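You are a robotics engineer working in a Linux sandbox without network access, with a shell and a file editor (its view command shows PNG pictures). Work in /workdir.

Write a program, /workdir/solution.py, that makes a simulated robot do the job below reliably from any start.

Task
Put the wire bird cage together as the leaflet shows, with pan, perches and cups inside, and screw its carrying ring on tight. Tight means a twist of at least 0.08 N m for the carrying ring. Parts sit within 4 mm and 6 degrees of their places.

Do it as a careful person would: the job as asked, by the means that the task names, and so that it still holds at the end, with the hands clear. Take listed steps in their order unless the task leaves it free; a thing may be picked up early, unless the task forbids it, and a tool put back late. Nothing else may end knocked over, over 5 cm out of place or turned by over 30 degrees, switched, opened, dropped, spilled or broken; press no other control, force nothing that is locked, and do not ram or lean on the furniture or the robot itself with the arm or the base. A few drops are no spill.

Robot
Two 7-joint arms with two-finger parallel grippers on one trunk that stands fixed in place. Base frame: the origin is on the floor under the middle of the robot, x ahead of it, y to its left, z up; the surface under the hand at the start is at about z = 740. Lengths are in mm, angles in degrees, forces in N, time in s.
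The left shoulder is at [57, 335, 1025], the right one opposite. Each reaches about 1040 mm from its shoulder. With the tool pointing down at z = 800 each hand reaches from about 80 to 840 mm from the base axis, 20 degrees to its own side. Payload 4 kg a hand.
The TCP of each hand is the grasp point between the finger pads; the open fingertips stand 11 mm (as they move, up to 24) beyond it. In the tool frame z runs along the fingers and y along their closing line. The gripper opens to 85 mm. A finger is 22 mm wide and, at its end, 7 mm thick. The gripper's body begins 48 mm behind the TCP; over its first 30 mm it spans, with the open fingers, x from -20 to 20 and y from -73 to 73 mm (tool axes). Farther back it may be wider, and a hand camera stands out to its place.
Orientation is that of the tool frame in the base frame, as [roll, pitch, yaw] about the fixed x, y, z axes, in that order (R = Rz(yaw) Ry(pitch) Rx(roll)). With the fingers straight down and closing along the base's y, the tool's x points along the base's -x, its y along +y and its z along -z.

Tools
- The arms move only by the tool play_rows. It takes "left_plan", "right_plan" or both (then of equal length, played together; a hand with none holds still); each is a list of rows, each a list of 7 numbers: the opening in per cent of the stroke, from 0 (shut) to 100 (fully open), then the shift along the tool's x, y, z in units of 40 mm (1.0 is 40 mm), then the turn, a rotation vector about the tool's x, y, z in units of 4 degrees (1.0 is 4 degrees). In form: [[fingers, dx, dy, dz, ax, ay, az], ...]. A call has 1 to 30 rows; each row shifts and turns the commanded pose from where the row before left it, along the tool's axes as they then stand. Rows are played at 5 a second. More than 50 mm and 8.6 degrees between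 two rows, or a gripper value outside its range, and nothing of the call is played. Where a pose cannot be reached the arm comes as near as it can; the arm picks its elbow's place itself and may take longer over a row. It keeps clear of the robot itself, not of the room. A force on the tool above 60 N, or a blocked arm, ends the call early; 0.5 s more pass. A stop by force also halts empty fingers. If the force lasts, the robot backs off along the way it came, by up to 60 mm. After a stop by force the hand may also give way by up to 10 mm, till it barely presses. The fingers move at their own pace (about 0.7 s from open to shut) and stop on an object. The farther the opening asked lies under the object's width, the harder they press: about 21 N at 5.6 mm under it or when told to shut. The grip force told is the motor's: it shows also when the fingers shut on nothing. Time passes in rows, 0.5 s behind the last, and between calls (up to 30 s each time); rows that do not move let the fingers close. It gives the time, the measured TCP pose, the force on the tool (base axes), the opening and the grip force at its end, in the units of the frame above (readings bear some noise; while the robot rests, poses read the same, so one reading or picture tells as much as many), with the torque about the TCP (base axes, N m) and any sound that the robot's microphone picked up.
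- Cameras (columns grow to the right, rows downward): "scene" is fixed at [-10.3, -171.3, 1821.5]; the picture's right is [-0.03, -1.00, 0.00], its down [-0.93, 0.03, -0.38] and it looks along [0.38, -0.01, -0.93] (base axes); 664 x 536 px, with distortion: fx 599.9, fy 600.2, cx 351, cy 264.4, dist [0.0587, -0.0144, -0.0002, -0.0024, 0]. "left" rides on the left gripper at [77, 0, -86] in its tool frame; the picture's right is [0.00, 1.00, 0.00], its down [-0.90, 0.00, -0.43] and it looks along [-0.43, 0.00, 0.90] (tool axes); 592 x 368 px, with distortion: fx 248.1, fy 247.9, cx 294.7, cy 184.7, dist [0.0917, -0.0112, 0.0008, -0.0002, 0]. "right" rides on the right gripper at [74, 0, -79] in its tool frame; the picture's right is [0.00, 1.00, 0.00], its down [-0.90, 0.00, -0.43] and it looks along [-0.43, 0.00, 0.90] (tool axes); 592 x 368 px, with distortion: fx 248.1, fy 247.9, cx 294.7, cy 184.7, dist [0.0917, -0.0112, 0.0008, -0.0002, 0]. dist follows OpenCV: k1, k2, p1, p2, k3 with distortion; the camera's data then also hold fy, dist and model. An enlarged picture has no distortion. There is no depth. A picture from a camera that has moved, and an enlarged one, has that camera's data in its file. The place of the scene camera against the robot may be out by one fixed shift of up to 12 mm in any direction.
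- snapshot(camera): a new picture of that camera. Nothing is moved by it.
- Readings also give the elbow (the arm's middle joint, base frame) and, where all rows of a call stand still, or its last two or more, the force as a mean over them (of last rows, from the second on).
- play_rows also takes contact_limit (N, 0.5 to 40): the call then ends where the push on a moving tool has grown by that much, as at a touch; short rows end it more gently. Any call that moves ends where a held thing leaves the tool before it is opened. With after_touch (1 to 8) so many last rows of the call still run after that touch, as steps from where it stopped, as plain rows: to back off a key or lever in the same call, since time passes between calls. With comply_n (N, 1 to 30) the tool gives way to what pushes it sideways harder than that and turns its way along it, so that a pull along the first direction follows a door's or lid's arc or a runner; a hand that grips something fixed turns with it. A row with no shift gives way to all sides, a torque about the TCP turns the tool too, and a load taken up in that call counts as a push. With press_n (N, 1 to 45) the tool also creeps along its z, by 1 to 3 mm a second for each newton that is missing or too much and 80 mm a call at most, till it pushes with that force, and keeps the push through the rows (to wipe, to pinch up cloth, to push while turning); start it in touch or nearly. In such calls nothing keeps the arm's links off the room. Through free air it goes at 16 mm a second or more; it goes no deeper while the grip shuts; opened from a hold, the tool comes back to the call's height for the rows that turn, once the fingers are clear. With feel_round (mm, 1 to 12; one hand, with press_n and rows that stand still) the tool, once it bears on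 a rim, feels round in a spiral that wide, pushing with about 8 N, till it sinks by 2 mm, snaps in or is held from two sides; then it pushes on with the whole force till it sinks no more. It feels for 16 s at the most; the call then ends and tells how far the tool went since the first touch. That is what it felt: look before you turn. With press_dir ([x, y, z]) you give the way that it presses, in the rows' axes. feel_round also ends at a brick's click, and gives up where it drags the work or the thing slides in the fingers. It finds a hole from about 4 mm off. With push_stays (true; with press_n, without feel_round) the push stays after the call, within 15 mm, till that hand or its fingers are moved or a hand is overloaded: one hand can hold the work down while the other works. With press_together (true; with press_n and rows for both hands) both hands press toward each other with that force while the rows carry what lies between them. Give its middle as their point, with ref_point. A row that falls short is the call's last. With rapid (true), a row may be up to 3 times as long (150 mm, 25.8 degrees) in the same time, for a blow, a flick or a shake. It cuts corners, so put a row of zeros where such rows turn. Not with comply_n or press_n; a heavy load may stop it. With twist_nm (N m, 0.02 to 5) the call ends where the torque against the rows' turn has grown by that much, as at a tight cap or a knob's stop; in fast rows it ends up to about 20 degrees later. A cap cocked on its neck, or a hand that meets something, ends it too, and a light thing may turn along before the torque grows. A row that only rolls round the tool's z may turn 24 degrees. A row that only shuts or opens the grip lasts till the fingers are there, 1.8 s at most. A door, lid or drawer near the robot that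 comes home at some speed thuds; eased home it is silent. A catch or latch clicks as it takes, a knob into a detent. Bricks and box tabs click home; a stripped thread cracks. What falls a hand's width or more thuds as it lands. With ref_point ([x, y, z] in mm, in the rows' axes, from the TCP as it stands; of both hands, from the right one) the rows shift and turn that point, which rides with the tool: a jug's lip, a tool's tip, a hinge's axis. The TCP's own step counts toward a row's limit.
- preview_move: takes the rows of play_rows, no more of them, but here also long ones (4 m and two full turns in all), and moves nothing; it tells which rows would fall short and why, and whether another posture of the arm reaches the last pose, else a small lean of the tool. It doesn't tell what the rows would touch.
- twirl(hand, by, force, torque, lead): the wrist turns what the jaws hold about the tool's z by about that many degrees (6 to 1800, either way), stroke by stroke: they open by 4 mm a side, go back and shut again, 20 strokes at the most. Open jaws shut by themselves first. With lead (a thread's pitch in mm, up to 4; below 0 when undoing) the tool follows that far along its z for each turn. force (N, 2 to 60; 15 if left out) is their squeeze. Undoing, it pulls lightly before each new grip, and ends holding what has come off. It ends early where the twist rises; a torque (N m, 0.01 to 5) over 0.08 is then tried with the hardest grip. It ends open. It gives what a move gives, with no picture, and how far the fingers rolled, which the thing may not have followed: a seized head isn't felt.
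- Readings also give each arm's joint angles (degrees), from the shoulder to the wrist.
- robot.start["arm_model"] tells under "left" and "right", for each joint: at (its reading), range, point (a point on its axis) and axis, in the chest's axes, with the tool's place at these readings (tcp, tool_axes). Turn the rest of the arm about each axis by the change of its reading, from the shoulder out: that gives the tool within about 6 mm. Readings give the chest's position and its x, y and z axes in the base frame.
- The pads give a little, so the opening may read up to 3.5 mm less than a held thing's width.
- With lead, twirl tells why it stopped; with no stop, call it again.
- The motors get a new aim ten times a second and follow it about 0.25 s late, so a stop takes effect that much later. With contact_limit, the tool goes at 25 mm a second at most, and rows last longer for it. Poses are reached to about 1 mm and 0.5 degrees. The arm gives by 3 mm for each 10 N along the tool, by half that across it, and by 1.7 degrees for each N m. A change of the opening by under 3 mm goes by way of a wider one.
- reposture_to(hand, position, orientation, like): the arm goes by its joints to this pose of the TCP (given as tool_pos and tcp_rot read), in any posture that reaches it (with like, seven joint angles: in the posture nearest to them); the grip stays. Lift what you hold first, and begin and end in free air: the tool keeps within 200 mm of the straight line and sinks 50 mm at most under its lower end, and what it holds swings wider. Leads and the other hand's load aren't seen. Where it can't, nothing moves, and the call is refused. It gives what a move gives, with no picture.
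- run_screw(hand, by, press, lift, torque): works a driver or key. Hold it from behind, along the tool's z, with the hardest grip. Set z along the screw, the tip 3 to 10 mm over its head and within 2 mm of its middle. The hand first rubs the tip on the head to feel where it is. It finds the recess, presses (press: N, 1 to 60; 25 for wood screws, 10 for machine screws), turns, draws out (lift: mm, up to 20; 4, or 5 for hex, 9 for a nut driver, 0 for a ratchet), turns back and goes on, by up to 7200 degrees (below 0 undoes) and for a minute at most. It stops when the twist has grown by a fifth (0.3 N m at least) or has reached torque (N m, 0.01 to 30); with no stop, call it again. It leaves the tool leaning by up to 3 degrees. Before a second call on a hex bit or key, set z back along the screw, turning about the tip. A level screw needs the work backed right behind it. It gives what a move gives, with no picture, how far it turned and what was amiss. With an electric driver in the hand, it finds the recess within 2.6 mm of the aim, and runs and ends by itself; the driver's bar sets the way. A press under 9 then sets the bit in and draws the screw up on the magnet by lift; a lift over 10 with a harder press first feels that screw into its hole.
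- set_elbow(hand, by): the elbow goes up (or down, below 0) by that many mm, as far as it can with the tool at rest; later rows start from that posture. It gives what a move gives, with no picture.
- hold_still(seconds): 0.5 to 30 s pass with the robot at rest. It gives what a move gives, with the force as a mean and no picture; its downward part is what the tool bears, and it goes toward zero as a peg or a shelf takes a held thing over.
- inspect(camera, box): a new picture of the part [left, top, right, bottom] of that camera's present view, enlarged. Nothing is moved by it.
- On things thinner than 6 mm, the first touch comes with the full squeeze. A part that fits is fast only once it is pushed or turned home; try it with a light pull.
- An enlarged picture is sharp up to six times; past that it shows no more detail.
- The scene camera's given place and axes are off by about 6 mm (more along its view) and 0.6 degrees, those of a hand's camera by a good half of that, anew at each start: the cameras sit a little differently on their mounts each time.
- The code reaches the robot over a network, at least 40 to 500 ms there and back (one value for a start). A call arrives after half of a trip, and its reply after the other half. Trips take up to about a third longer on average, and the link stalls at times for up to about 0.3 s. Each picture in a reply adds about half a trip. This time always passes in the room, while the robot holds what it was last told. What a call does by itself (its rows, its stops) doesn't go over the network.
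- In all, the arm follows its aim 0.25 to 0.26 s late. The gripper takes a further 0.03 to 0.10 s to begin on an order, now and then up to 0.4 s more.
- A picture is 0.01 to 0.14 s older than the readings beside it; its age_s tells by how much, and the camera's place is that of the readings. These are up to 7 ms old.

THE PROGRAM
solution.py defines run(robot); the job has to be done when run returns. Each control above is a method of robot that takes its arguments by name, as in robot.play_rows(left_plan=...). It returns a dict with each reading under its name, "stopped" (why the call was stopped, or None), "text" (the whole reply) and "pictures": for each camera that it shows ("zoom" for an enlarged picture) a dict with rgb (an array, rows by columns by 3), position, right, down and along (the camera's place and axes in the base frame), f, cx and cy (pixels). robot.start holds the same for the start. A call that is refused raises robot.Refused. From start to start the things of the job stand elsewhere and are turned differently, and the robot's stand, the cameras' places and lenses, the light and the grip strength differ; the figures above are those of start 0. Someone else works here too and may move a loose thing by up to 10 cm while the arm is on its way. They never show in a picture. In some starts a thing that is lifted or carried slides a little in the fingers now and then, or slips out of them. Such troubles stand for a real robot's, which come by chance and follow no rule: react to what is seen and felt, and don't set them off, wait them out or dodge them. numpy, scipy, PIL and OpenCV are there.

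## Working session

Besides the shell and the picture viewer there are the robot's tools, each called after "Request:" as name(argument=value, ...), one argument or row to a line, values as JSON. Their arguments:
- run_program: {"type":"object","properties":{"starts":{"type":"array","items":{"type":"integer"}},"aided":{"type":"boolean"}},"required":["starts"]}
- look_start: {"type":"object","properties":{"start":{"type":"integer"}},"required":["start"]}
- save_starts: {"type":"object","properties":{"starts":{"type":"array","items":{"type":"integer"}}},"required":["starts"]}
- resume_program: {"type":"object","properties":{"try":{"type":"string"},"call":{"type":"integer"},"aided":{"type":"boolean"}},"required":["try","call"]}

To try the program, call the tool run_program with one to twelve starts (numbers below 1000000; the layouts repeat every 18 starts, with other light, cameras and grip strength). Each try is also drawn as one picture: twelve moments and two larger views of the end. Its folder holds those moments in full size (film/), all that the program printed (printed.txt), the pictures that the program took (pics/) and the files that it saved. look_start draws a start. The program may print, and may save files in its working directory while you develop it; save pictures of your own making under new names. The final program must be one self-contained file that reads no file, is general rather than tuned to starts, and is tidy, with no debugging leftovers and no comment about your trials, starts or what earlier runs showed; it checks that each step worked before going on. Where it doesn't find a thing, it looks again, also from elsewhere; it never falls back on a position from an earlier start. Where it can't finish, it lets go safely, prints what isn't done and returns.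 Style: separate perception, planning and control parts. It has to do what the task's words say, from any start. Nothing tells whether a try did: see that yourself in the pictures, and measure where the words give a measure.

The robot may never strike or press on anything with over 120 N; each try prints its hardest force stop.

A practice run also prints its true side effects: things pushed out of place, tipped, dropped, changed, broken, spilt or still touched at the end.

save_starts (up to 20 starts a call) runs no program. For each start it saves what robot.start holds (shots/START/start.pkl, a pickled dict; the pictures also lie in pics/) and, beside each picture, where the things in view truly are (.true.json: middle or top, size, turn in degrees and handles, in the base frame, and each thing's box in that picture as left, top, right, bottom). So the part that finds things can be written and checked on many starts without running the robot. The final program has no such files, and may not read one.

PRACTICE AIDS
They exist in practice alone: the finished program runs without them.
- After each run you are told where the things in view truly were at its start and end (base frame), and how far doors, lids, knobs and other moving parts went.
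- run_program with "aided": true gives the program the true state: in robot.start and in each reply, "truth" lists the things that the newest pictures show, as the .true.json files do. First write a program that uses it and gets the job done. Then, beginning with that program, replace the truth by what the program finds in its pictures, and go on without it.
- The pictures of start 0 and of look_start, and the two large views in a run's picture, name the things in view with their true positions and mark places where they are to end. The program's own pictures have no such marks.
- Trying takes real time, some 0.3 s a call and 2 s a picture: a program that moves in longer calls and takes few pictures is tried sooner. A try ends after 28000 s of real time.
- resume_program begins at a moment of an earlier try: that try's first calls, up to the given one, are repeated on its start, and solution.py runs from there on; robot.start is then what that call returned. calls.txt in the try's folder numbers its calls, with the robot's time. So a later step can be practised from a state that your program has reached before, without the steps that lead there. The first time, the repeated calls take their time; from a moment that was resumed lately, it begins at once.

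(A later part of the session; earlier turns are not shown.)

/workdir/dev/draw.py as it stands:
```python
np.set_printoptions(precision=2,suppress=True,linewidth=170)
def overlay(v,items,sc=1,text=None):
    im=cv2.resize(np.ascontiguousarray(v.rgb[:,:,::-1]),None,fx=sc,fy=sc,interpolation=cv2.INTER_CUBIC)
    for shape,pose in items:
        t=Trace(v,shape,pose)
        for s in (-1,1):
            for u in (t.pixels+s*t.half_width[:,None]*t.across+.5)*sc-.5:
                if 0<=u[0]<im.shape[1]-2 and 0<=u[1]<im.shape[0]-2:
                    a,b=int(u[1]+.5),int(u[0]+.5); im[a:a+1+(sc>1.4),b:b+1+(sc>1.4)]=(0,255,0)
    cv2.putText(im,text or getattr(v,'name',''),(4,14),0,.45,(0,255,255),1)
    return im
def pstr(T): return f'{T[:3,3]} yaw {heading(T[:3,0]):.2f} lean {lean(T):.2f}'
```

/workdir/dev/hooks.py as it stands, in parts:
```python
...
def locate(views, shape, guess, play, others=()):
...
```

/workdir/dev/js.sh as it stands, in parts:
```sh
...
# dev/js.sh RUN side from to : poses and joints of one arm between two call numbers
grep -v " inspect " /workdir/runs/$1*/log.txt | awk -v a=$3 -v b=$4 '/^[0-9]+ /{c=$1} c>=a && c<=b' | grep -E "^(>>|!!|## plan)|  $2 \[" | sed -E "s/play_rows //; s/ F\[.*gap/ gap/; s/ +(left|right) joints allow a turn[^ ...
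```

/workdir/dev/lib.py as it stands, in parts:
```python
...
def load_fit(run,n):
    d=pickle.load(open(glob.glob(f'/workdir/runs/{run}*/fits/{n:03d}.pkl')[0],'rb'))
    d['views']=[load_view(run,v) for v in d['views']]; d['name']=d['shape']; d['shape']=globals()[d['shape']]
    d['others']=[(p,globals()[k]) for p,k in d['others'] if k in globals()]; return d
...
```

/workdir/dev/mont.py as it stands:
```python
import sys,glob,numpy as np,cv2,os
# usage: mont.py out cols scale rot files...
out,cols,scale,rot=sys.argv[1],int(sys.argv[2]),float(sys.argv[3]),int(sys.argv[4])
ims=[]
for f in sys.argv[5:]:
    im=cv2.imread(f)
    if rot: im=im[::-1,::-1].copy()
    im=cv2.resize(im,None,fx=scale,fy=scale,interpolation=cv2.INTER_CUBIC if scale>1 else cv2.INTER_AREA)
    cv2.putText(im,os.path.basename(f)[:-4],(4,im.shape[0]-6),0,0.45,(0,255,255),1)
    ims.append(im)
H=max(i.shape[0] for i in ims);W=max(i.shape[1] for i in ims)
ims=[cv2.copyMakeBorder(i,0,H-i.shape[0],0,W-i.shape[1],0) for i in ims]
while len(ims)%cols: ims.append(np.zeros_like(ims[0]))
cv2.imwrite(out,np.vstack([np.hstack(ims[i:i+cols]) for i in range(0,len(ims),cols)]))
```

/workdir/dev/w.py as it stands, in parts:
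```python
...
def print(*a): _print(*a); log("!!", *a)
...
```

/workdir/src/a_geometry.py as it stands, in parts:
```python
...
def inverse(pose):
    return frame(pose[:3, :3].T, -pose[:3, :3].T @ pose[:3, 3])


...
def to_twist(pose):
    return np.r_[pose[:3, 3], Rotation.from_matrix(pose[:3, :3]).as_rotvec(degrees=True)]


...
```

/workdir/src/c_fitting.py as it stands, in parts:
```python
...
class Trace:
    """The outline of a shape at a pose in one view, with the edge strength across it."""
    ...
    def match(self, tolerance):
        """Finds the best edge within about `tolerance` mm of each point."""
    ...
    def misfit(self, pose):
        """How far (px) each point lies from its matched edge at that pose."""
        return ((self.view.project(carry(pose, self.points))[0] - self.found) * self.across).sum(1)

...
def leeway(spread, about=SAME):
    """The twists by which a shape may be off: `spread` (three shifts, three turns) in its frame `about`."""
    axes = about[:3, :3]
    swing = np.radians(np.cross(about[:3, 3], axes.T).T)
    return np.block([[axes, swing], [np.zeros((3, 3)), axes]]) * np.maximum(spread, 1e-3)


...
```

View /workdir/view/a.png

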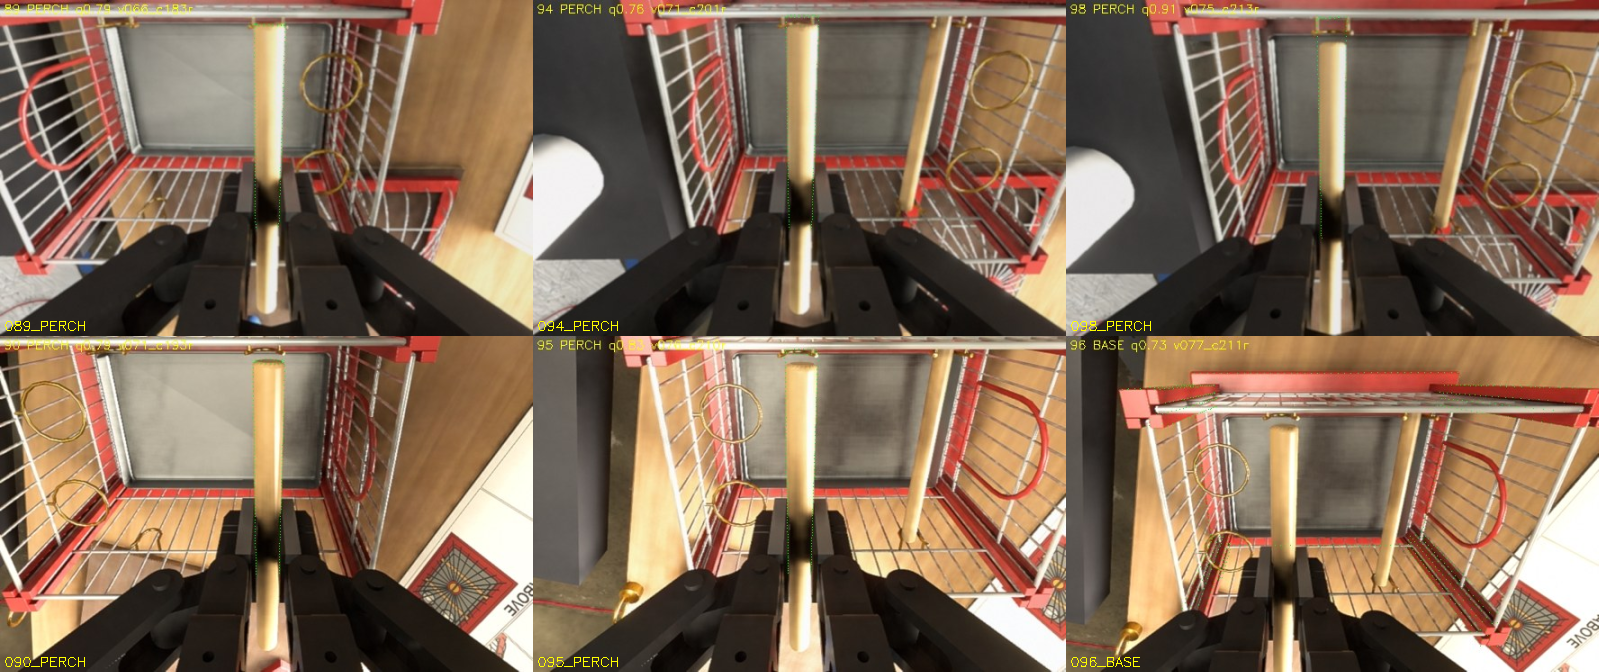

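```bash
cd /workdir; grep -v " inspect " runs/026_start59/log.txt | awk '/>> take_stock/{p=1} /## plan pan/{p=0} p' | grep -E "^(##|!!|>>|  fit)" | sed -E "s/\.[0-9]([],])/\1/g; s/\['v[0-9]+_//" | cut -c1-160; for s in 54 55 56 57 61 62 65; do grep -v " inspect " runs/026_start$s/log.txt | awk '/>> take_stock/{p=1} /## plan pan/{p=0} p' | grep -E "PERCH" | cut -c1-140; done
```

```text
>> take_stock cpu 24
  fit 5 DOOR_WALL q=0.84 n=1200 [403.68 270.22 751.13] yaw -87.09 lean 4.19 moved [ 0.05  0.71  1.67  0.86  0.49 -0.04] c16l', 'v014_c23l']
  fit 6 DOOR_WALL q=0.62 n=1200 [402.87 283.45 751.17] yaw -86.94 lean 4.23 moved [ 0.07 -0.14  0.01 -0.04 -0.02  0.15] c16l', 'v014_c23l']
  fit 7 DOOR_WALL q=0.65 n=1200 [404.47 257.13 751.1 ] yaw -87.22 lean 4.11 moved [-0.21  0.12 -0.01  0.08  0.12 -0.12] c16l', 'v014_c23l']
  fit 8 ? q=0.94 n=239 [403.3  269.96 750.96] yaw -87.12 lean 4.28 moved [ 0.24 -0.38 -0.2  -0.09 -0.05 -0.03] c16l', 'v014_c23l']
  fit 9 ? q=0.95 n=239 [403.28 269.93 750.94] yaw 92.90 lean 4.28 moved [-0.27  0.4  -0.22  0.1   0.07 -0.01] c16l', 'v014_c23l']
  fit 10 RINGED_WALL q=0.84 n=1200 [478.03 274.25 751.19] yaw -87.10 lean 5.70 moved [-0.09  0.16  1.74 -0.65  0.48 -0.05] c17l', 'v015_c24l']
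  fit 11 RINGED_WALL q=0.65 n=1200 [477.25 287.46 751.17] yaw -86.98 lean 5.73 moved [ 0.09 -0.11 -0.05 -0.04 -0.04  0.12] c17l', 'v015_c24l']
  fit 12 RINGED_WALL q=0.68 n=1200 [478.71 260.9  751.17] yaw -87.07 lean 5.70 moved [ 0.04  0.   -0.   -0.   -0.    0.03] c17l', 'v015_c24l']
  fit 13 ? q=0.69 n=188 [477.74 274.18 751.1 ] yaw -87.10 lean 5.70 moved [ 0.06 -0.28 -0.12  0.    0.04  0.01] c17l', 'v015_c24l']
  fit 14 ? q=0.27 n=189 [478.05 273.94 751.7 ] yaw 92.89 lean 5.70 moved [-0.31  0.05  0.51  0.   -0.03 -0.01] c17l', 'v015_c24l']
  fit 15 LONG_WALL q=0.83 n=1200 [573.22 279.68 751.35] yaw -87.03 lean 4.29 moved [-0.56  0.08  1.97  0.76  0.57  0.03] c18l', 'v016_c25l']
  fit 16 LONG_WALL q=0.76 n=1200 [572.53 293.03 751.4 ] yaw -87.00 lean 4.30 moved [-0.05  0.    0.01 -0.01  0.04  0.03] c18l', 'v016_c25l']
  fit 17 LONG_WALL q=0.74 n=1200 [573.99 266.33 751.32] yaw -87.03 lean 4.27 moved [0.05 0.07 0.02 0.02 0.05 0.  ] c18l', 'v016_c25l']
  fit 18 ? q=0.66 n=64 [573.39 280.38 751.39] yaw -87.03 lean 4.30 moved [-0.68  0.21  0.05 -0.02 -0.04 -0.  ] c18l', 'v016_c25l']
  fit 19 ? q=0.46 n=65 [572.24 279.14 751.57] yaw 92.98 lean 4.20 moved [-0.49  1.02  0.15 -0.09 -0.05  0.01] c18l', 'v016_c25l']
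  fit 20 LONG_WALL q=0.79 n=1200 [643.19 283.38 751.45] yaw -87.00 lean 4.27 moved [-0.61  0.04  2.12  0.78  0.47  0.05] c19l', 'v017_c26l']
  fit 21 LONG_WALL q=0.69 n=1200 [642.37 296.7  751.54] yaw -86.99 lean 4.32 moved [-0.02 -0.13  0.06 -0.05  0.02  0.01] c19l', 'v017_c26l']
  fit 22 LONG_WALL q=0.70 n=1200 [644.2  270.03 751.31] yaw -86.98 lean 4.14 moved [ 0.07  0.31 -0.1   0.13  0.03  0.02] c19l', 'v017_c26l']
  fit 23 ? q=0.71 n=55 [643.22 283.41 751.67] yaw -86.99 lean 4.27 moved [-0.02  0.02  0.22 -0.    0.01  0.01] c19l', 'v017_c26l']
  fit 24 ? q=0.33 n=57 [644.58 283.38 751.39] yaw 92.95 lean 4.41 moved [-0.07 -1.39  0.05  0.14 -0.01 -0.05] c19l', 'v017_c26l']
  fit 25 PERCH q=0.51 n=422 [444.53 164.5  764.96] yaw -86.94 lean 89.99 moved [ 0.86 -0.31 -1.13  0.04  0.07 -0.17] c20l', 'v018_c27l']
  fit 26 PERCH q=0.53 n=430 [446.43 124.31 767.57] yaw -88.14 lean 88.45 moved [-1.89  2.02 -0.93 -1.51 -1.12 -0.5 ] c21l', 'v019_c28l']
  fit 27 ROOF q=0.81 n=1369 [ 591.59 -375.15  752.87] yaw 93.95 lean 0.71 moved [-0.22  0.96 -0.83  0.44 -0.56 -0.15] c4l', 'v003_c6l', 'v004_c8r', 'v005_c10r',
  fit 28 PAN q=0.89 n=348 [ 419.51 -378.11  751.09] yaw 93.94 lean 1.41 moved [ 0.48  0.45 -0.61  1.35  0.4  -0.17] c4l', 'v003_c6l', 'v004_c8r', 'v005_c10r', '
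>> search perch    cpu 60
>> examine perch  cpu 87
  fit 29 PERCH q=0.87 n=462 [443.91 164.35 763.87] yaw 93.14 lean 89.62 moved [-5.73  3.35  0.79 -0.38  0.05 -0.15] c30l', 'v021_c32l']
  fit 30 PERCH q=0.87 n=461 [443.92 164.29 763.75] yaw 93.18 lean 89.55 moved [ 2.77  4.55  0.86 -0.45  0.46 -0.15] c30l', 'v021_c32l']
  fit 31 PERCH q=0.00 n=0 [445.08 152.93 743.52] yaw 92.74 lean 90.00 moved [0. 0. 0. 0. 0. 0.] c30l', 'v021_c32l']
  fit 32 PERCH q=0.22 n=229 [427.01 149.05 751.26] yaw 92.24 lean 83.07 moved [-4.82  5.18 -1.65 -6.93 -1.1   0.03] c30l', 'v021_c32l']
  fit 33 PERCH q=0.75 n=458 [426.73 162.64 762.35] yaw 92.93 lean 90.03 moved [ 3.91  6.87 -0.73  0.03 -0.72  0.09] c30l', 'v021_c32l']
>> search perch    cpu 90
>> examine perch  cpu 111
  fit 34 PERCH q=0.49 n=380 [ 355.76 -494.    751.92] yaw 4.30 lean 89.35 moved [-0.82  4.81  0.04 -0.66  4.59 -0.1 ] c34r', 'v023_c36r']
  fit 35 PERCH q=0.48 n=409 [ 326.61 -515.54  762.99] yaw -0.04 lean 89.91 moved [ 1.32  2.48 -0.56 -0.09 -0.05 -0.03] c34r', 'v023_c36r']
  fit 36 PERCH q=0.49 n=383 [ 355.86 -495.31  751.96] yaw 4.29 lean 89.36 moved [-0.14  6.25  0.45 -0.64  0.05 -0.08] c34r', 'v023_c36r']
  fit 37 PERCH q=0.48 n=384 [ 355.87 -495.29  751.97] yaw -175.71 lean 90.63 moved [-0.11  3.81  0.61  0.63  1.03  0.05] c34r', 'v023_c36r']
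  fit 38 PERCH q=0.54 n=355 [ 354.39 -476.3   741.64] yaw 4.44 lean 88.36 moved [-0.53 -3.34 -2.99 -1.64  0.55 -0.06] c34r', 'v023_c36r']
>> examine perch  cpu 134
  fit 39 PERCH q=0.27 n=461 [213.26 240.38 752.6 ] yaw 0.33 lean 89.70 moved [-3.21  2.05 -0.57 -0.3  -0.23  0.01] c38l', 'v025_c40l']
  fit 40 PERCH q=0.48 n=435 [211.47 265.31 768.88] yaw -0.36 lean 90.92 moved [ 4.38  8.39 -0.07  0.92 -0.58 -0.16] c38l', 'v025_c40l']
  fit 41 PERCH q=0.44 n=479 [211.31 240.17 768.51] yaw -0.20 lean 90.59 moved [ 8.68 15.84  4.09  0.59 -0.11 -0.11] c38l', 'v025_c40l']
  fit 42 PERCH q=0.25 n=442 [197.47 247.72 745.92] yaw 0.37 lean 89.70 moved [-1.14  0.55  1.26 -0.3   0.06  0.01] c38l', 'v025_c40l']
  fit 43 PERCH q=0.44 n=481 [211.4  238.23 768.68] yaw 179.80 lean 89.43 moved [-6.12 11.77 -0.69 -0.57 -0.25 -0.42] c38l', 'v025_c40l']
>> examine perch  cpu 157
  fit 44 PERCH q=0.48 n=131 [529.32  55.77 745.64] yaw 92.40 lean 93.55 moved [-4.87  1.82 -0.93  3.55  3.08  0.07] c42l', 'v027_c44l']
  fit 45 PERCH q=0.00 n=0 [530.9   58.8  743.52] yaw 89.19 lean 90.00 moved [0. 0. 0. 0. 0. 0.] c42l', 'v027_c44l']
  fit 46 PERCH q=0.90 n=223 [531.16  58.55 744.75] yaw 88.73 lean 90.34 moved [-5.2  -8.39 -0.57  0.34 -0.38 -0.07] c42l', 'v027_c44l']
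  fit 47 PERCH q=0.00 n=0 [541.5   60.36 746.03] yaw 89.24 lean 90.00 moved [-0.  0.  0.  0.  0.  0.] c42l', 'v027_c44l']
  fit 48 PERCH q=0.69 n=247 [515.5   59.05 745.12] yaw 88.70 lean 90.38 moved [-4.84 -7.91 -0.42  0.38 -0.15  0.  ] c42l', 'v027_c44l']
>> search cup    cpu 160
>> examine cup  cpu 165
  fit 49 CUP q=0.80 n=590 [ 517.94 -616.12  742.08] yaw 0.83 lean 0.36 moved [ 0.52 -0.78 -1.4   0.36  0.06  0.52] c46r', 'v029_c48r']
  fit 50 CUP q=0.80 n=587 [ 517.98 -616.16  742.2 ] yaw -7.16 lean 0.34 moved [ 0.29  0.3  -0.9   0.34 -0.01  0.56] c46r', 'v029_c48r']
  fit 51 CUP q=0.48 n=619 [ 527.1  -598.15  754.67] yaw -30.26 lean 61.19 moved [-3.44 -0.27  0.48 -3.89  4.81  0.71] c46r', 'v029_c48r']
  fit 52 CUP q=0.45 n=609 [ 517.29 -595.56  755.54] yaw 1.95 lean 62.83 moved [ 1.32 -0.73 -1.25 -2.18 -1.53  0.1 ] c46r', 'v029_c48r']
  fit 53 CUP q=0.52 n=601 [ 523.31 -596.29  755.08] yaw -15.74 lean 61.65 moved [-1.38  2.77  2.53 -3.37  1.76 -0.59] c46r', 'v029_c48r']
>> search cup    cpu 169
>> examine cup  cpu 173
  fit 54 CUP q=0.80 n=563 [ 698.98 -592.73  741.69] yaw -2.73 lean 0.18 moved [ 1.14  0.56 -0.55 -0.18  0.01 -0.01] c50r', 'v031_c53r']
  fit 55 CUP q=0.80 n=564 [ 698.99 -592.7   741.74] yaw -8.52 lean 0.16 moved [-0.18  0.3  -0.54 -0.15 -0.03 -0.6 ] c50r', 'v031_c53r']
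  fit 56 CUP q=0.80 n=563 [ 698.98 -592.7   741.73] yaw 10.25 lean 0.15 moved [ 1.01 -0.46 -1.58 -0.15  0.02  2.79] c50r', 'v031_c53r']
  fit 57 CUP q=0.44 n=607 [ 715.08 -599.88  757.81] yaw -115.27 lean 63.76 moved [-0.1   2.71  5.2  -1.24  1.17  0.25] c50r', 'v031_c53r']
  fit 58 CUP q=0.42 n=566 [ 719.07 -591.44  753.88] yaw -87.15 lean 60.21 moved [ 1.09 -1.12 -0.13 -4.85 -4.33 -0.75] c50r', 'v031_c53r']
>> search carrying ring    cpu 178
>> examine carrying ring  cpu 184
  fit 59 RING q=0.89 n=392 [ 544.96 -547.61  749.88] yaw 75.40 lean 0.28 moved [-1.21 -0.15 -3.   -0.04 -0.28 -5.7 ] c55r', 'v033_c57r']
  fit 60 RING q=0.90 n=392 [ 544.96 -547.61  749.87] yaw 75.38 lean 0.27 moved [ 0.52 -0.33  1.89 -0.04 -0.27 -1.27] c55r', 'v033_c57r']
  fit 61 RING q=0.45 n=330 [ 547.72 -542.41  759.58] yaw -39.63 lean 107.61 moved [-1.18  1.31  0.22  1.44  5.82 -5.11] c55r', 'v033_c57r']
  fit 62 RING q=0.52 n=352 [ 535.61 -548.93  756.9 ] yaw -0.00 lean 78.99 moved [ 2.82  0.99 -2.34  0.18 -0.01 -1.26] c55r', 'v033_c57r']
  fit 63 RING q=0.41 n=311 [ 540.15 -547.68  750.38] yaw 55.96 lean 106.01 moved [-2.02 -4.03  1.24  0.01  0.62  0.1 ] c55r', 'v033_c57r']
## thing leaflet [824.18 -43.11 735.  ] yaw -87.65 lean 0.00
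## thing base [578.57 -27.45 741.52] yaw -1.36 lean 0.21
## thing rack [519.49 241.2  740.69] yaw -87.01 lean 0.41
## thing door wall [403.68 270.22 751.13] yaw -87.09 lean 4.19
## thing ringed wall [478.03 274.25 751.19] yaw -87.10 lean 5.70
## thing long wall [573.22 279.68 751.35] yaw -87.03 lean 4.29
## thing long wall [643.19 283.38 751.45] yaw -87.00 lean 4.27
## thing perch [443.91 164.35 763.87] yaw 93.14 lean 89.62
## thing perch [531.16  58.55 744.75] yaw 88.73 lean 90.34
## thing roof [ 591.59 -375.15  752.87] yaw 93.95 lean 0.71
## thing pan [ 419.51 -378.11  751.09] yaw 93.94 lean 1.41
## thing cup [ 517.94 -616.12  742.08] yaw 0.83 lean 0.36
## thing cup [ 698.98 -592.7   741.73] yaw 10.25 lean 0.15
## thing carrying ring [ 544.96 -547.61  749.87] yaw 75.38 lean 0.27
>> choose  cpu 188
  fit 25 PERCH q=0.71 n=426 [342.43  65.28 766.95] yaw -96.95 lean 91.23 moved [ 0.85  0.97 -0.92  1.29  0.76  1.72] ['v012_c20l', 'v018_c27
  fit 26 PERCH q=0.82 n=428 [337.44  21.59 765.54] yaw -98.35 lean 89.09 moved [ 1.8  -0.67 -1.82 -0.85 -0.64 -2.54] ['v013_c21l', 'v019_c28
  fit 28 PERCH q=0.80 n=430 [381.23 121.09 765.85] yaw -95.07 lean 90.29 moved [ 0.3   0.91 -1.25 -0.09  0.26 -0.76] ['v012_c20l', 'v018_c27
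  fit 29 PERCH q=0.79 n=432 [377.35  78.39 766.12] yaw -94.96 lean 90.42 moved [ 0.18  1.02 -1.35  0.05  0.4   4.93] ['v013_c21l', 'v019_c28
  fit 33 PERCH q=0.87 n=390 [367.58 181.57 768.28] yaw -87.84 lean 89.68 moved [ 0.01  3.41 -1.71 -0.39 -0.08  0.11] ['v012_c20l', 'v018_c27
  fit 34 PERCH q=0.79 n=384 [369.18 138.85 768.47] yaw -87.88 lean 89.68 moved [-0.23  3.14 -1.64 -0.39 -0.12 -0.21] ['v013_c21l', 'v019_c28
  fit 29 PERCH q=0.84 n=385 [350.64  65.55 766.86] yaw -89.07 lean 89.82 moved [ 0.56  1.85 -0.43 -0.79 -0.08  5.14] ['v012_c20l', 'v018_c27
  fit 30 PERCH q=0.81 n=378 [351.35  22.59 766.82] yaw -89.06 lean 89.86 moved [ 0.53  1.71 -0.37 -0.74 -0.07  6.8 ] ['v013_c21l', 'v019_c28
  fit 25 PERCH q=0.77 n=399 [353.46  64.19 766.38] yaw -95.08 lean 89.82 moved [-0.37  1.52 -0.6  -0.45 -0.13  0.14] ['v012_c20l', 'v018_c27
  fit 26 PERCH q=0.75 n=396 [349.27  21.42 766.19] yaw -95.07 lean 89.87 moved [-0.41  1.37 -0.12 -0.41 -0.12  2.73] ['v013_c21l', 'v019_c28
  fit 44 PERCH q=0.81 n=383 [352.61  42.96 764.59] yaw -82.52 lean 90.10 moved [-0.37  1.42  0.09 -0.28 -0.16 -0.36] ['v014_c24l', 'v020_c31
  fit 45 PERCH q=0.74 n=383 [357.94   0.18 764.47] yaw -82.51 lean 90.12 moved [-0.26  1.51  0.49 -0.26 -0.14  0.42] ['v015_c25l', 'v021_c32
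  fit 27 PERCH q=0.78 n=421 [446.83  57.11 763.55] yaw -89.72 lean 89.62 moved [ 1.59 -1.96 -0.13 -0.09 -0.22 -0.11] ['v012_c20l', 'v018_c27
  fit 28 PERCH q=0.79 n=419 [447.34  14.06 763.84] yaw -89.67 lean 89.74 moved [ 1.64 -1.84 -0.26  0.03 -0.18  1.51] ['v013_c21l', 'v019_c28
```

```bash
cd /workdir; python3 dev/mont.py view/a.png 1 1.0 0 runs/026_start59/fits/025_PERCH.jpg runs/026_start59/fits/026_PERCH.jpg runs/026_start59/fits/046_PERCH.jpg; ls runs/026_start59/pics | head -20
```

```text
000_left.json
000_left.png
000_right.json
000_right.png
000_scene.json
000_scene.png
001_zoom.json
001_zoom.png
002_zoom.json
002_zoom.png
005_zoom.json
005_zoom.png
007_zoom.json
007_zoom.png
010_zoom.json
010_zoom.png
012_zoom.json
012_zoom.png
015_zoom.json
015_zoom.png
```

View /workdir/view/a.png

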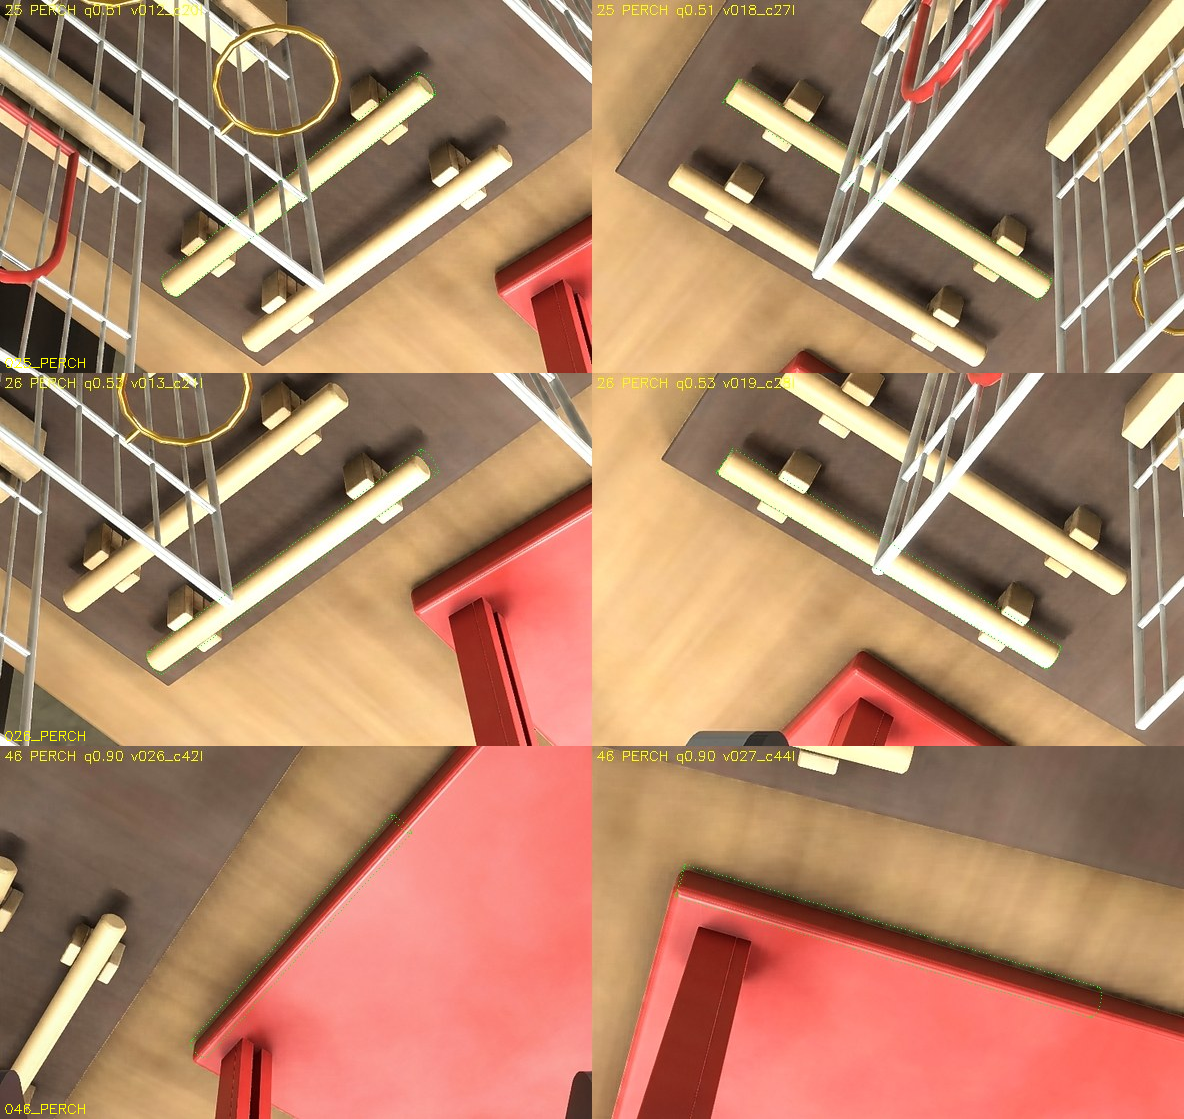

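```bash
cd /workdir/dev; cat > /tmp/q.py <<'PYEOF'
import sys; sys.path.insert(0,'/workdir/dev')
from lib import *
np.set_printoptions(precision=2,suppress=True,linewidth=200)
for n in (25,26,29,46,38):
    d=load_fit('026_start59',n)
    print(n,d['q'],d['pose'][:3,3])
    for v in d['views']:
        f=locate([v],d['shape'],d['pose'],leeway([0.7]*3+[0.1]*3),d['others'])
        t=Trace(v,d['shape'],d['pose'],d['others']); t.match(0.8); m=t.misfit(d['pose'])/t.scale
        print('  ',v.name,'single q',round(f.quality,2),to_twist(inverse(d['pose'])@f.pose),'scale',t.scale.mean().round(2),'misfit mm',np.percentile(m[t.trust>0],[10,25,50,75,90]))
PYEOF
python3 /tmp/q.py; grep -E "fit [0-3] |calibr" ../runs/026_start59/log.txt | cut -c1-200; grep -hE "PADS" ../runs/026_start*/log.txt | cut -c1-200
```

```text
25 0.5118483412322274 [444.53 164.5  764.96]
   v012_c20l single q 0.81 [ 0.33 -0.13  0.36  0.04 -0.   -0.  ] scale 2.71 misfit mm [-0.56 -0.25 -0.18 -0.06  0.51]
   v018_c27l single q 0.86 [-0.47 -0.47 -0.06  0.03 -0.04 -0.  ] scale 2.75 misfit mm [-0.07  0.15  0.61  0.68  0.72]
26 0.5279069767441861 [446.43 124.31 767.57]
   v013_c21l single q 0.66 [-0.22 -0.8   0.2   0.19 -0.23  0.  ] scale 2.76 misfit mm [-0.94 -0.25  0.36  0.69  0.95]
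   v019_c28l single q 0.75 [ 0.7  -0.78 -0.16  0.   -0.02 -0.  ] scale 2.84 misfit mm [-0.77 -0.35 -0.12 -0.07  0.13]
29 0.8744588744588745 [443.91 164.35 763.87]
   v020_c30l single q 0.85 [ 0.27  0.29  0.1  -0.01  0.01 -0.  ] scale 3.26 misfit mm [-0.19 -0.16 -0.07 -0.02  0.36]
   v021_c32l single q 0.89 [ 0.2   0.65 -0.47  0.01 -0.01 -0.  ] scale 2.63 misfit mm [-0.42 -0.01  0.11  0.16  0.22]
46 0.8968609865470852 [531.16  58.55 744.75]
   v026_c42l single q 0.97 [-1.58  0.55  0.07 -0.   -0.01  0.  ] scale 2.47 misfit mm [-0.38 -0.14  0.01  0.16  0.25]
   v027_c44l single q 0.95 [0.03 0.03 0.02 0.01 0.01 0.  ] scale 3.28 misfit mm [-0.21 -0.12 -0.02  0.1   0.19]
38 0.5380281690140845 [ 354.39 -476.3   741.64]
   v022_c34r single q 0.49 [ 0.04  0.07 -0.25 -0.   -0.01 -0.  ] scale 3.18 misfit mm [-0.36 -0.14 -0.    0.14  0.36]
   v023_c36r single q 0.56 [-0.    0.35 -0.37  0.    0.01  0.  ] scale 2.12 misfit mm [-0.31 -0.14  0.11  0.34  1.02]
>> calibrate cpu 1
  fit 0 PADS q=1.00 n=242 [ 453.53  300.01 1053.85] yaw -179.87 lean 179.73 moved [ 0.57  1.51  0.55 -0.25 -0.01 -0.13] ['v000_c1l']
## calibrated True
>> calibrate cpu 2
  fit 1 PADS q=0.98 n=242 [ 450.11  -71.14 1087.57] yaw -179.99 lean 179.76 moved [ 3.59  0.26  3.23 -0.07 -0.13 -0.01] ['v001_c2r']
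## calibrated True
  fit 2 LEAFLET q=0.66 n=654 [825.19 -42.11 739.69] yaw -87.20 lean 1.37 moved [-0.95  1.05  4.69  1.32  0.36  0.45] ['v002_c4l', 'v003_c6l', 'v004_c8r', 'v005_c10r', 'v006_c12r', 'v007_c14r']
  fit 3 BASE q=0.76 n=1815 [578.57 -27.45 741.52] yaw -1.36 lean 0.21 moved [ 1.36  1.49  4.52 -0.2  -0.05 -0.14] ['v002_c4l', 'v003_c6l', 'v004_c8r', 'v005_c10r', 'v006_c12r', 'v007_c14r']
  fit 0 PADS q=0.98 n=236 [ 442.74  134.69 1069.71] yaw 179.93 lean 179.72 moved [-3.24 -0.11  0.99  0.25 -0.13  0.07] ['v000_c1l']
  fit 1 PADS q=0.98 n=232 [ 479.73 -254.19 1049.41] yaw 179.95 lean 179.81 moved [ 0.17  0.41  6.09 -0.19  0.02 -0.05] ['v001_c2r']
  fit 0 PADS q=1.00 n=227 [ 482.7   266.08 1050.62] yaw -180.00 lean 179.66 moved [-7.2   2.98  2.38 -0.25 -0.23 -0.  ] ['v000_c1l']
  fit 1 PADS q=0.58 n=229 [ 525.43 -148.78 1010.23] yaw -179.82 lean 179.30 moved [-2.73 -1.4   3.97 -0.5  -0.   -0.18] ['v001_c2r']
  fit 2 PADS q=0.58 n=234 [ 529.34 -146.47 1016.91] yaw -179.91 lean 179.49 moved [-3.64  3.94  0.29 -0.28 -0.17 -0.09] ['v001_c2r']
  fit 3 PADS q=0.65 n=226 [ 526.47 -148.15 1008.72] yaw -179.76 lean 179.20 moved [-0.77  2.23  2.48 -0.59 -0.13 -0.24] ['v001_c2r']
  fit 4 PADS q=0.99 n=216 [ 529.38 -146.31 1004.65] yaw -179.96 lean 179.39 moved [-3.68  4.05  1.56 -0.39 -0.16 -0.04] ['v001_c2r']
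  fit 0 PADS q=0.73 n=251 [512.33 353.32 998.91] yaw -179.80 lean 179.76 moved [ 5.77  0.42 -0.31 -0.15 -0.19 -0.2 ] ['v000_c1l']
  fit 1 PADS q=0.50 n=246 [515.79 350.86 999.13] yaw -179.84 lean 179.73 moved [ 5.31  0.96  2.47 -0.25 -0.1  -0.16] ['v000_c1l']
  fit 2 PADS q=0.50 n=246 [515.84 350.82 998.96] yaw -179.80 lean 179.68 moved [ 5.26  0.92 -3.36 -0.19 -0.26 -0.2 ] ['v000_c1l']
  fit 3 PADS q=0.37 n=229 [515.78 350.91 988.19] yaw 179.97 lean 179.86 moved [ 5.32  1.01  2.41 -0.09  0.11  0.03] ['v000_c1l']
  fit 4 PADS q=0.52 n=246 [515.78 355.82 999.17] yaw -179.86 lean 179.83 moved [ 5.32 -0.08  2.43  0.14 -0.09 -0.14] ['v000_c1l']
  fit 5 PADS q=0.53 n=245 [515.85 355.86 998.98] yaw -179.90 lean 179.72 moved [ 5.25 -0.04 -3.38  0.06 -0.27 -0.1 ] ['v000_c1l']
  fit 6 PADS q=0.39 n=232 [515.89 356.04 991.44] yaw 179.87 lean 179.83 moved [ 5.21  0.14 -0.84 -0.13 -0.11  0.13] ['v000_c1l']
  fit 7 PADS q=0.99 n=256 [ 512.34  353.25 1004.04] yaw -179.68 lean 179.58 moved [ 2.76  3.35 -2.44 -0.15 -0.39 -0.32] ['v000_c1l']
  fit 8 PADS q=0.98 n=237 [ 370.83  -41.17 1042.35] yaw -179.81 lean 179.70 moved [ 2.77  2.83  5.65 -0.16 -0.25 -0.19] ['v001_c2r']
  fit 0 PADS q=1.00 n=226 [ 436.19  154.28 1049.97] yaw -179.83 lean 179.60 moved [-3.49 -1.72  6.93  0.27 -0.29 -0.17] ['v000_c1l']
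  fit 1 PADS q=0.69 n=236 [ 445.25 -128.29 1050.18] yaw 179.81 lean 179.83 moved [-3.75  0.71 -0.18 -0.05 -0.17  0.08] ['v001_c2r']
  fit 2 PADS q=0.68 n=236 [ 445.23 -128.31 1050.23] yaw 179.87 lean 179.90 moved [-0.73  3.7   2.77 -0.09 -0.05  0.03] ['v001_c2r']
  fit 3 PADS q=0.99 n=224 [ 445.27 -128.29 1042.11] yaw 179.91 lean 179.82 moved [-0.77  3.71  4.89 -0.15 -0.09 -0.01] ['v001_c2r']
  fit 0 PADS q=1.00 n=242 [ 453.53  300.01 1053.85] yaw -179.87 lean 179.73 moved [ 0.57  1.51  0.55 -0.25 -0.01 -0.13] ['v000_c1l']
  fit 1 PADS q=0.98 n=242 [ 450.11  -71.14 1087.57] yaw -179.99 lean 179.76 moved [ 3.59  0.26  3.23 -0.07 -0.13 -0.01] ['v001_c2r']
  fit 0 PADS q=0.99 n=226 [ 429.19  175.64 1063.43] yaw 179.61 lean 179.86 moved [-5.09 -1.76  5.47  0.06 -0.13  0.39] ['v000_c1l']
  fit 1 PADS q=0.99 n=233 [ 414.25 -194.44 1087.1 ] yaw 179.67 lean 179.89 moved [2.36 0.44 7.8  0.01 0.16 0.23] ['v001_c2r']
  fit 0 PADS q=0.51 n=237 [508.65 178.05 991.11] yaw 179.99 lean 179.52 moved [ 4.25 -1.35  6.39 -0.27  0.4   0.01] ['v000_c1l']
  fit 1 PADS q=0.28 n=233 [517.91 173.85 999.94] yaw -179.83 lean 179.92 moved [-2.01 -2.55  0.56  0.05  0.06 -0.17] ['v000_c1l']
  fit 2 PADS q=0.53 n=238 [508.68 178.01 991.01] yaw -179.89 lean 179.51 moved [ 7.22  1.61  3.49 -0.32  0.37 -0.11] ['v000_c1l']
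  fit 3 PADS q=0.56 n=236 [508.71 177.83 990.27] yaw -179.58 lean 179.73 moved [ 7.19  1.43 -0.77 -0.1   0.25 -0.42] ['v000_c1l']
  fit 4 PADS q=0.37 n=227 [ 514.84  187.84 1002.48] yaw -179.52 lean 179.96 moved [ 1.06  5.44 -1.98  0.04  0.02 -0.48] ['v000_c1l']
  fit 5 PADS q=0.30 n=228 [514.68 187.91 993.15] yaw -179.56 lean 179.87 moved [ 1.22  5.51  1.35 -0.06  0.12 -0.44] ['v000_c1l']
  fit 6 PADS q=0.33 n=232 [512.16 180.49 991.68] yaw -179.86 lean 179.80 moved [ 3.74 -1.91 -2.18  0.12  0.16 -0.14] ['v000_c1l']
  fit 7 PADS q=1.00 n=251 [505.17 180.4  996.39] yaw 179.96 lean 179.56 moved [ 4.73  4.    4.11 -0.1   0.43  0.04] ['v000_c1l']
  fit 8 PADS q=0.69 n=248 [ 504.13 -189.77 1017.88] yaw 179.96 lean 179.80 moved [4.47 1.83 0.92 0.18 0.08 0.04] ['v001_c2r']
  fit 9 PADS q=0.59 n=242 [ 508.68 -193.13 1019.05] yaw -179.44 lean 179.79 moved [ 2.92  1.47  2.75  0.14  0.15 -0.56] ['v001_c2r']
  fit 10 PADS q=0.60 n=242 [ 508.72 -193.14 1018.96] yaw -179.44 lean 179.82 moved [ 2.88  1.46 -3.16  0.18 -0.01 -0.56] ['v001_c2r']
  fit 11 PADS q=0.46 n=229 [ 508.62 -192.84 1010.28] yaw 179.97 lean 179.80 moved [ 2.98  1.76  0.52 -0.19  0.07  0.03] ['v001_c2r']
  fit 12 PADS q=0.60 n=242 [ 508.68 -193.09 1019.  ] yaw -179.61 lean 179.69 moved [ 2.92 -4.49  2.8   0.27  0.16 -0.39] ['v001_c2r']
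  fit 13 PADS q=0.63 n=241 [ 504.12 -189.76 1014.32] yaw 179.86 lean 179.72 moved [ 7.48 -1.16  1.48  0.25  0.12  0.14] ['v001_c2r']
  fit 14 PADS q=0.44 n=227 [ 512.24 -190.11 1012.56] yaw 179.61 lean 179.89 moved [-0.64 -1.51 -1.76 -0.08 -0.07  0.39] ['v001_c2r']
  fit 15 PADS q=0.98 n=253 [ 504.15 -189.7  1026.33] yaw 179.89 lean 179.90 moved [ 1.45  4.9  -4.53  0.1   0.02  0.11] ['v001_c2r']
  fit 0 PADS q=1.00 n=241 [ 420.95  186.32 1102.08] yaw -179.67 lean 179.75 moved [ 1.75  5.22 -0.28 -0.22 -0.11 -0.33] ['v000_c1l']
  fit 1 PADS q=0.94 n=235 [ 435.3  -156.03 1069.11] yaw 179.89 lean 179.77 moved [-2.5  -0.63  1.99 -0.09 -0.21  0.11] ['v001_c2r']
```

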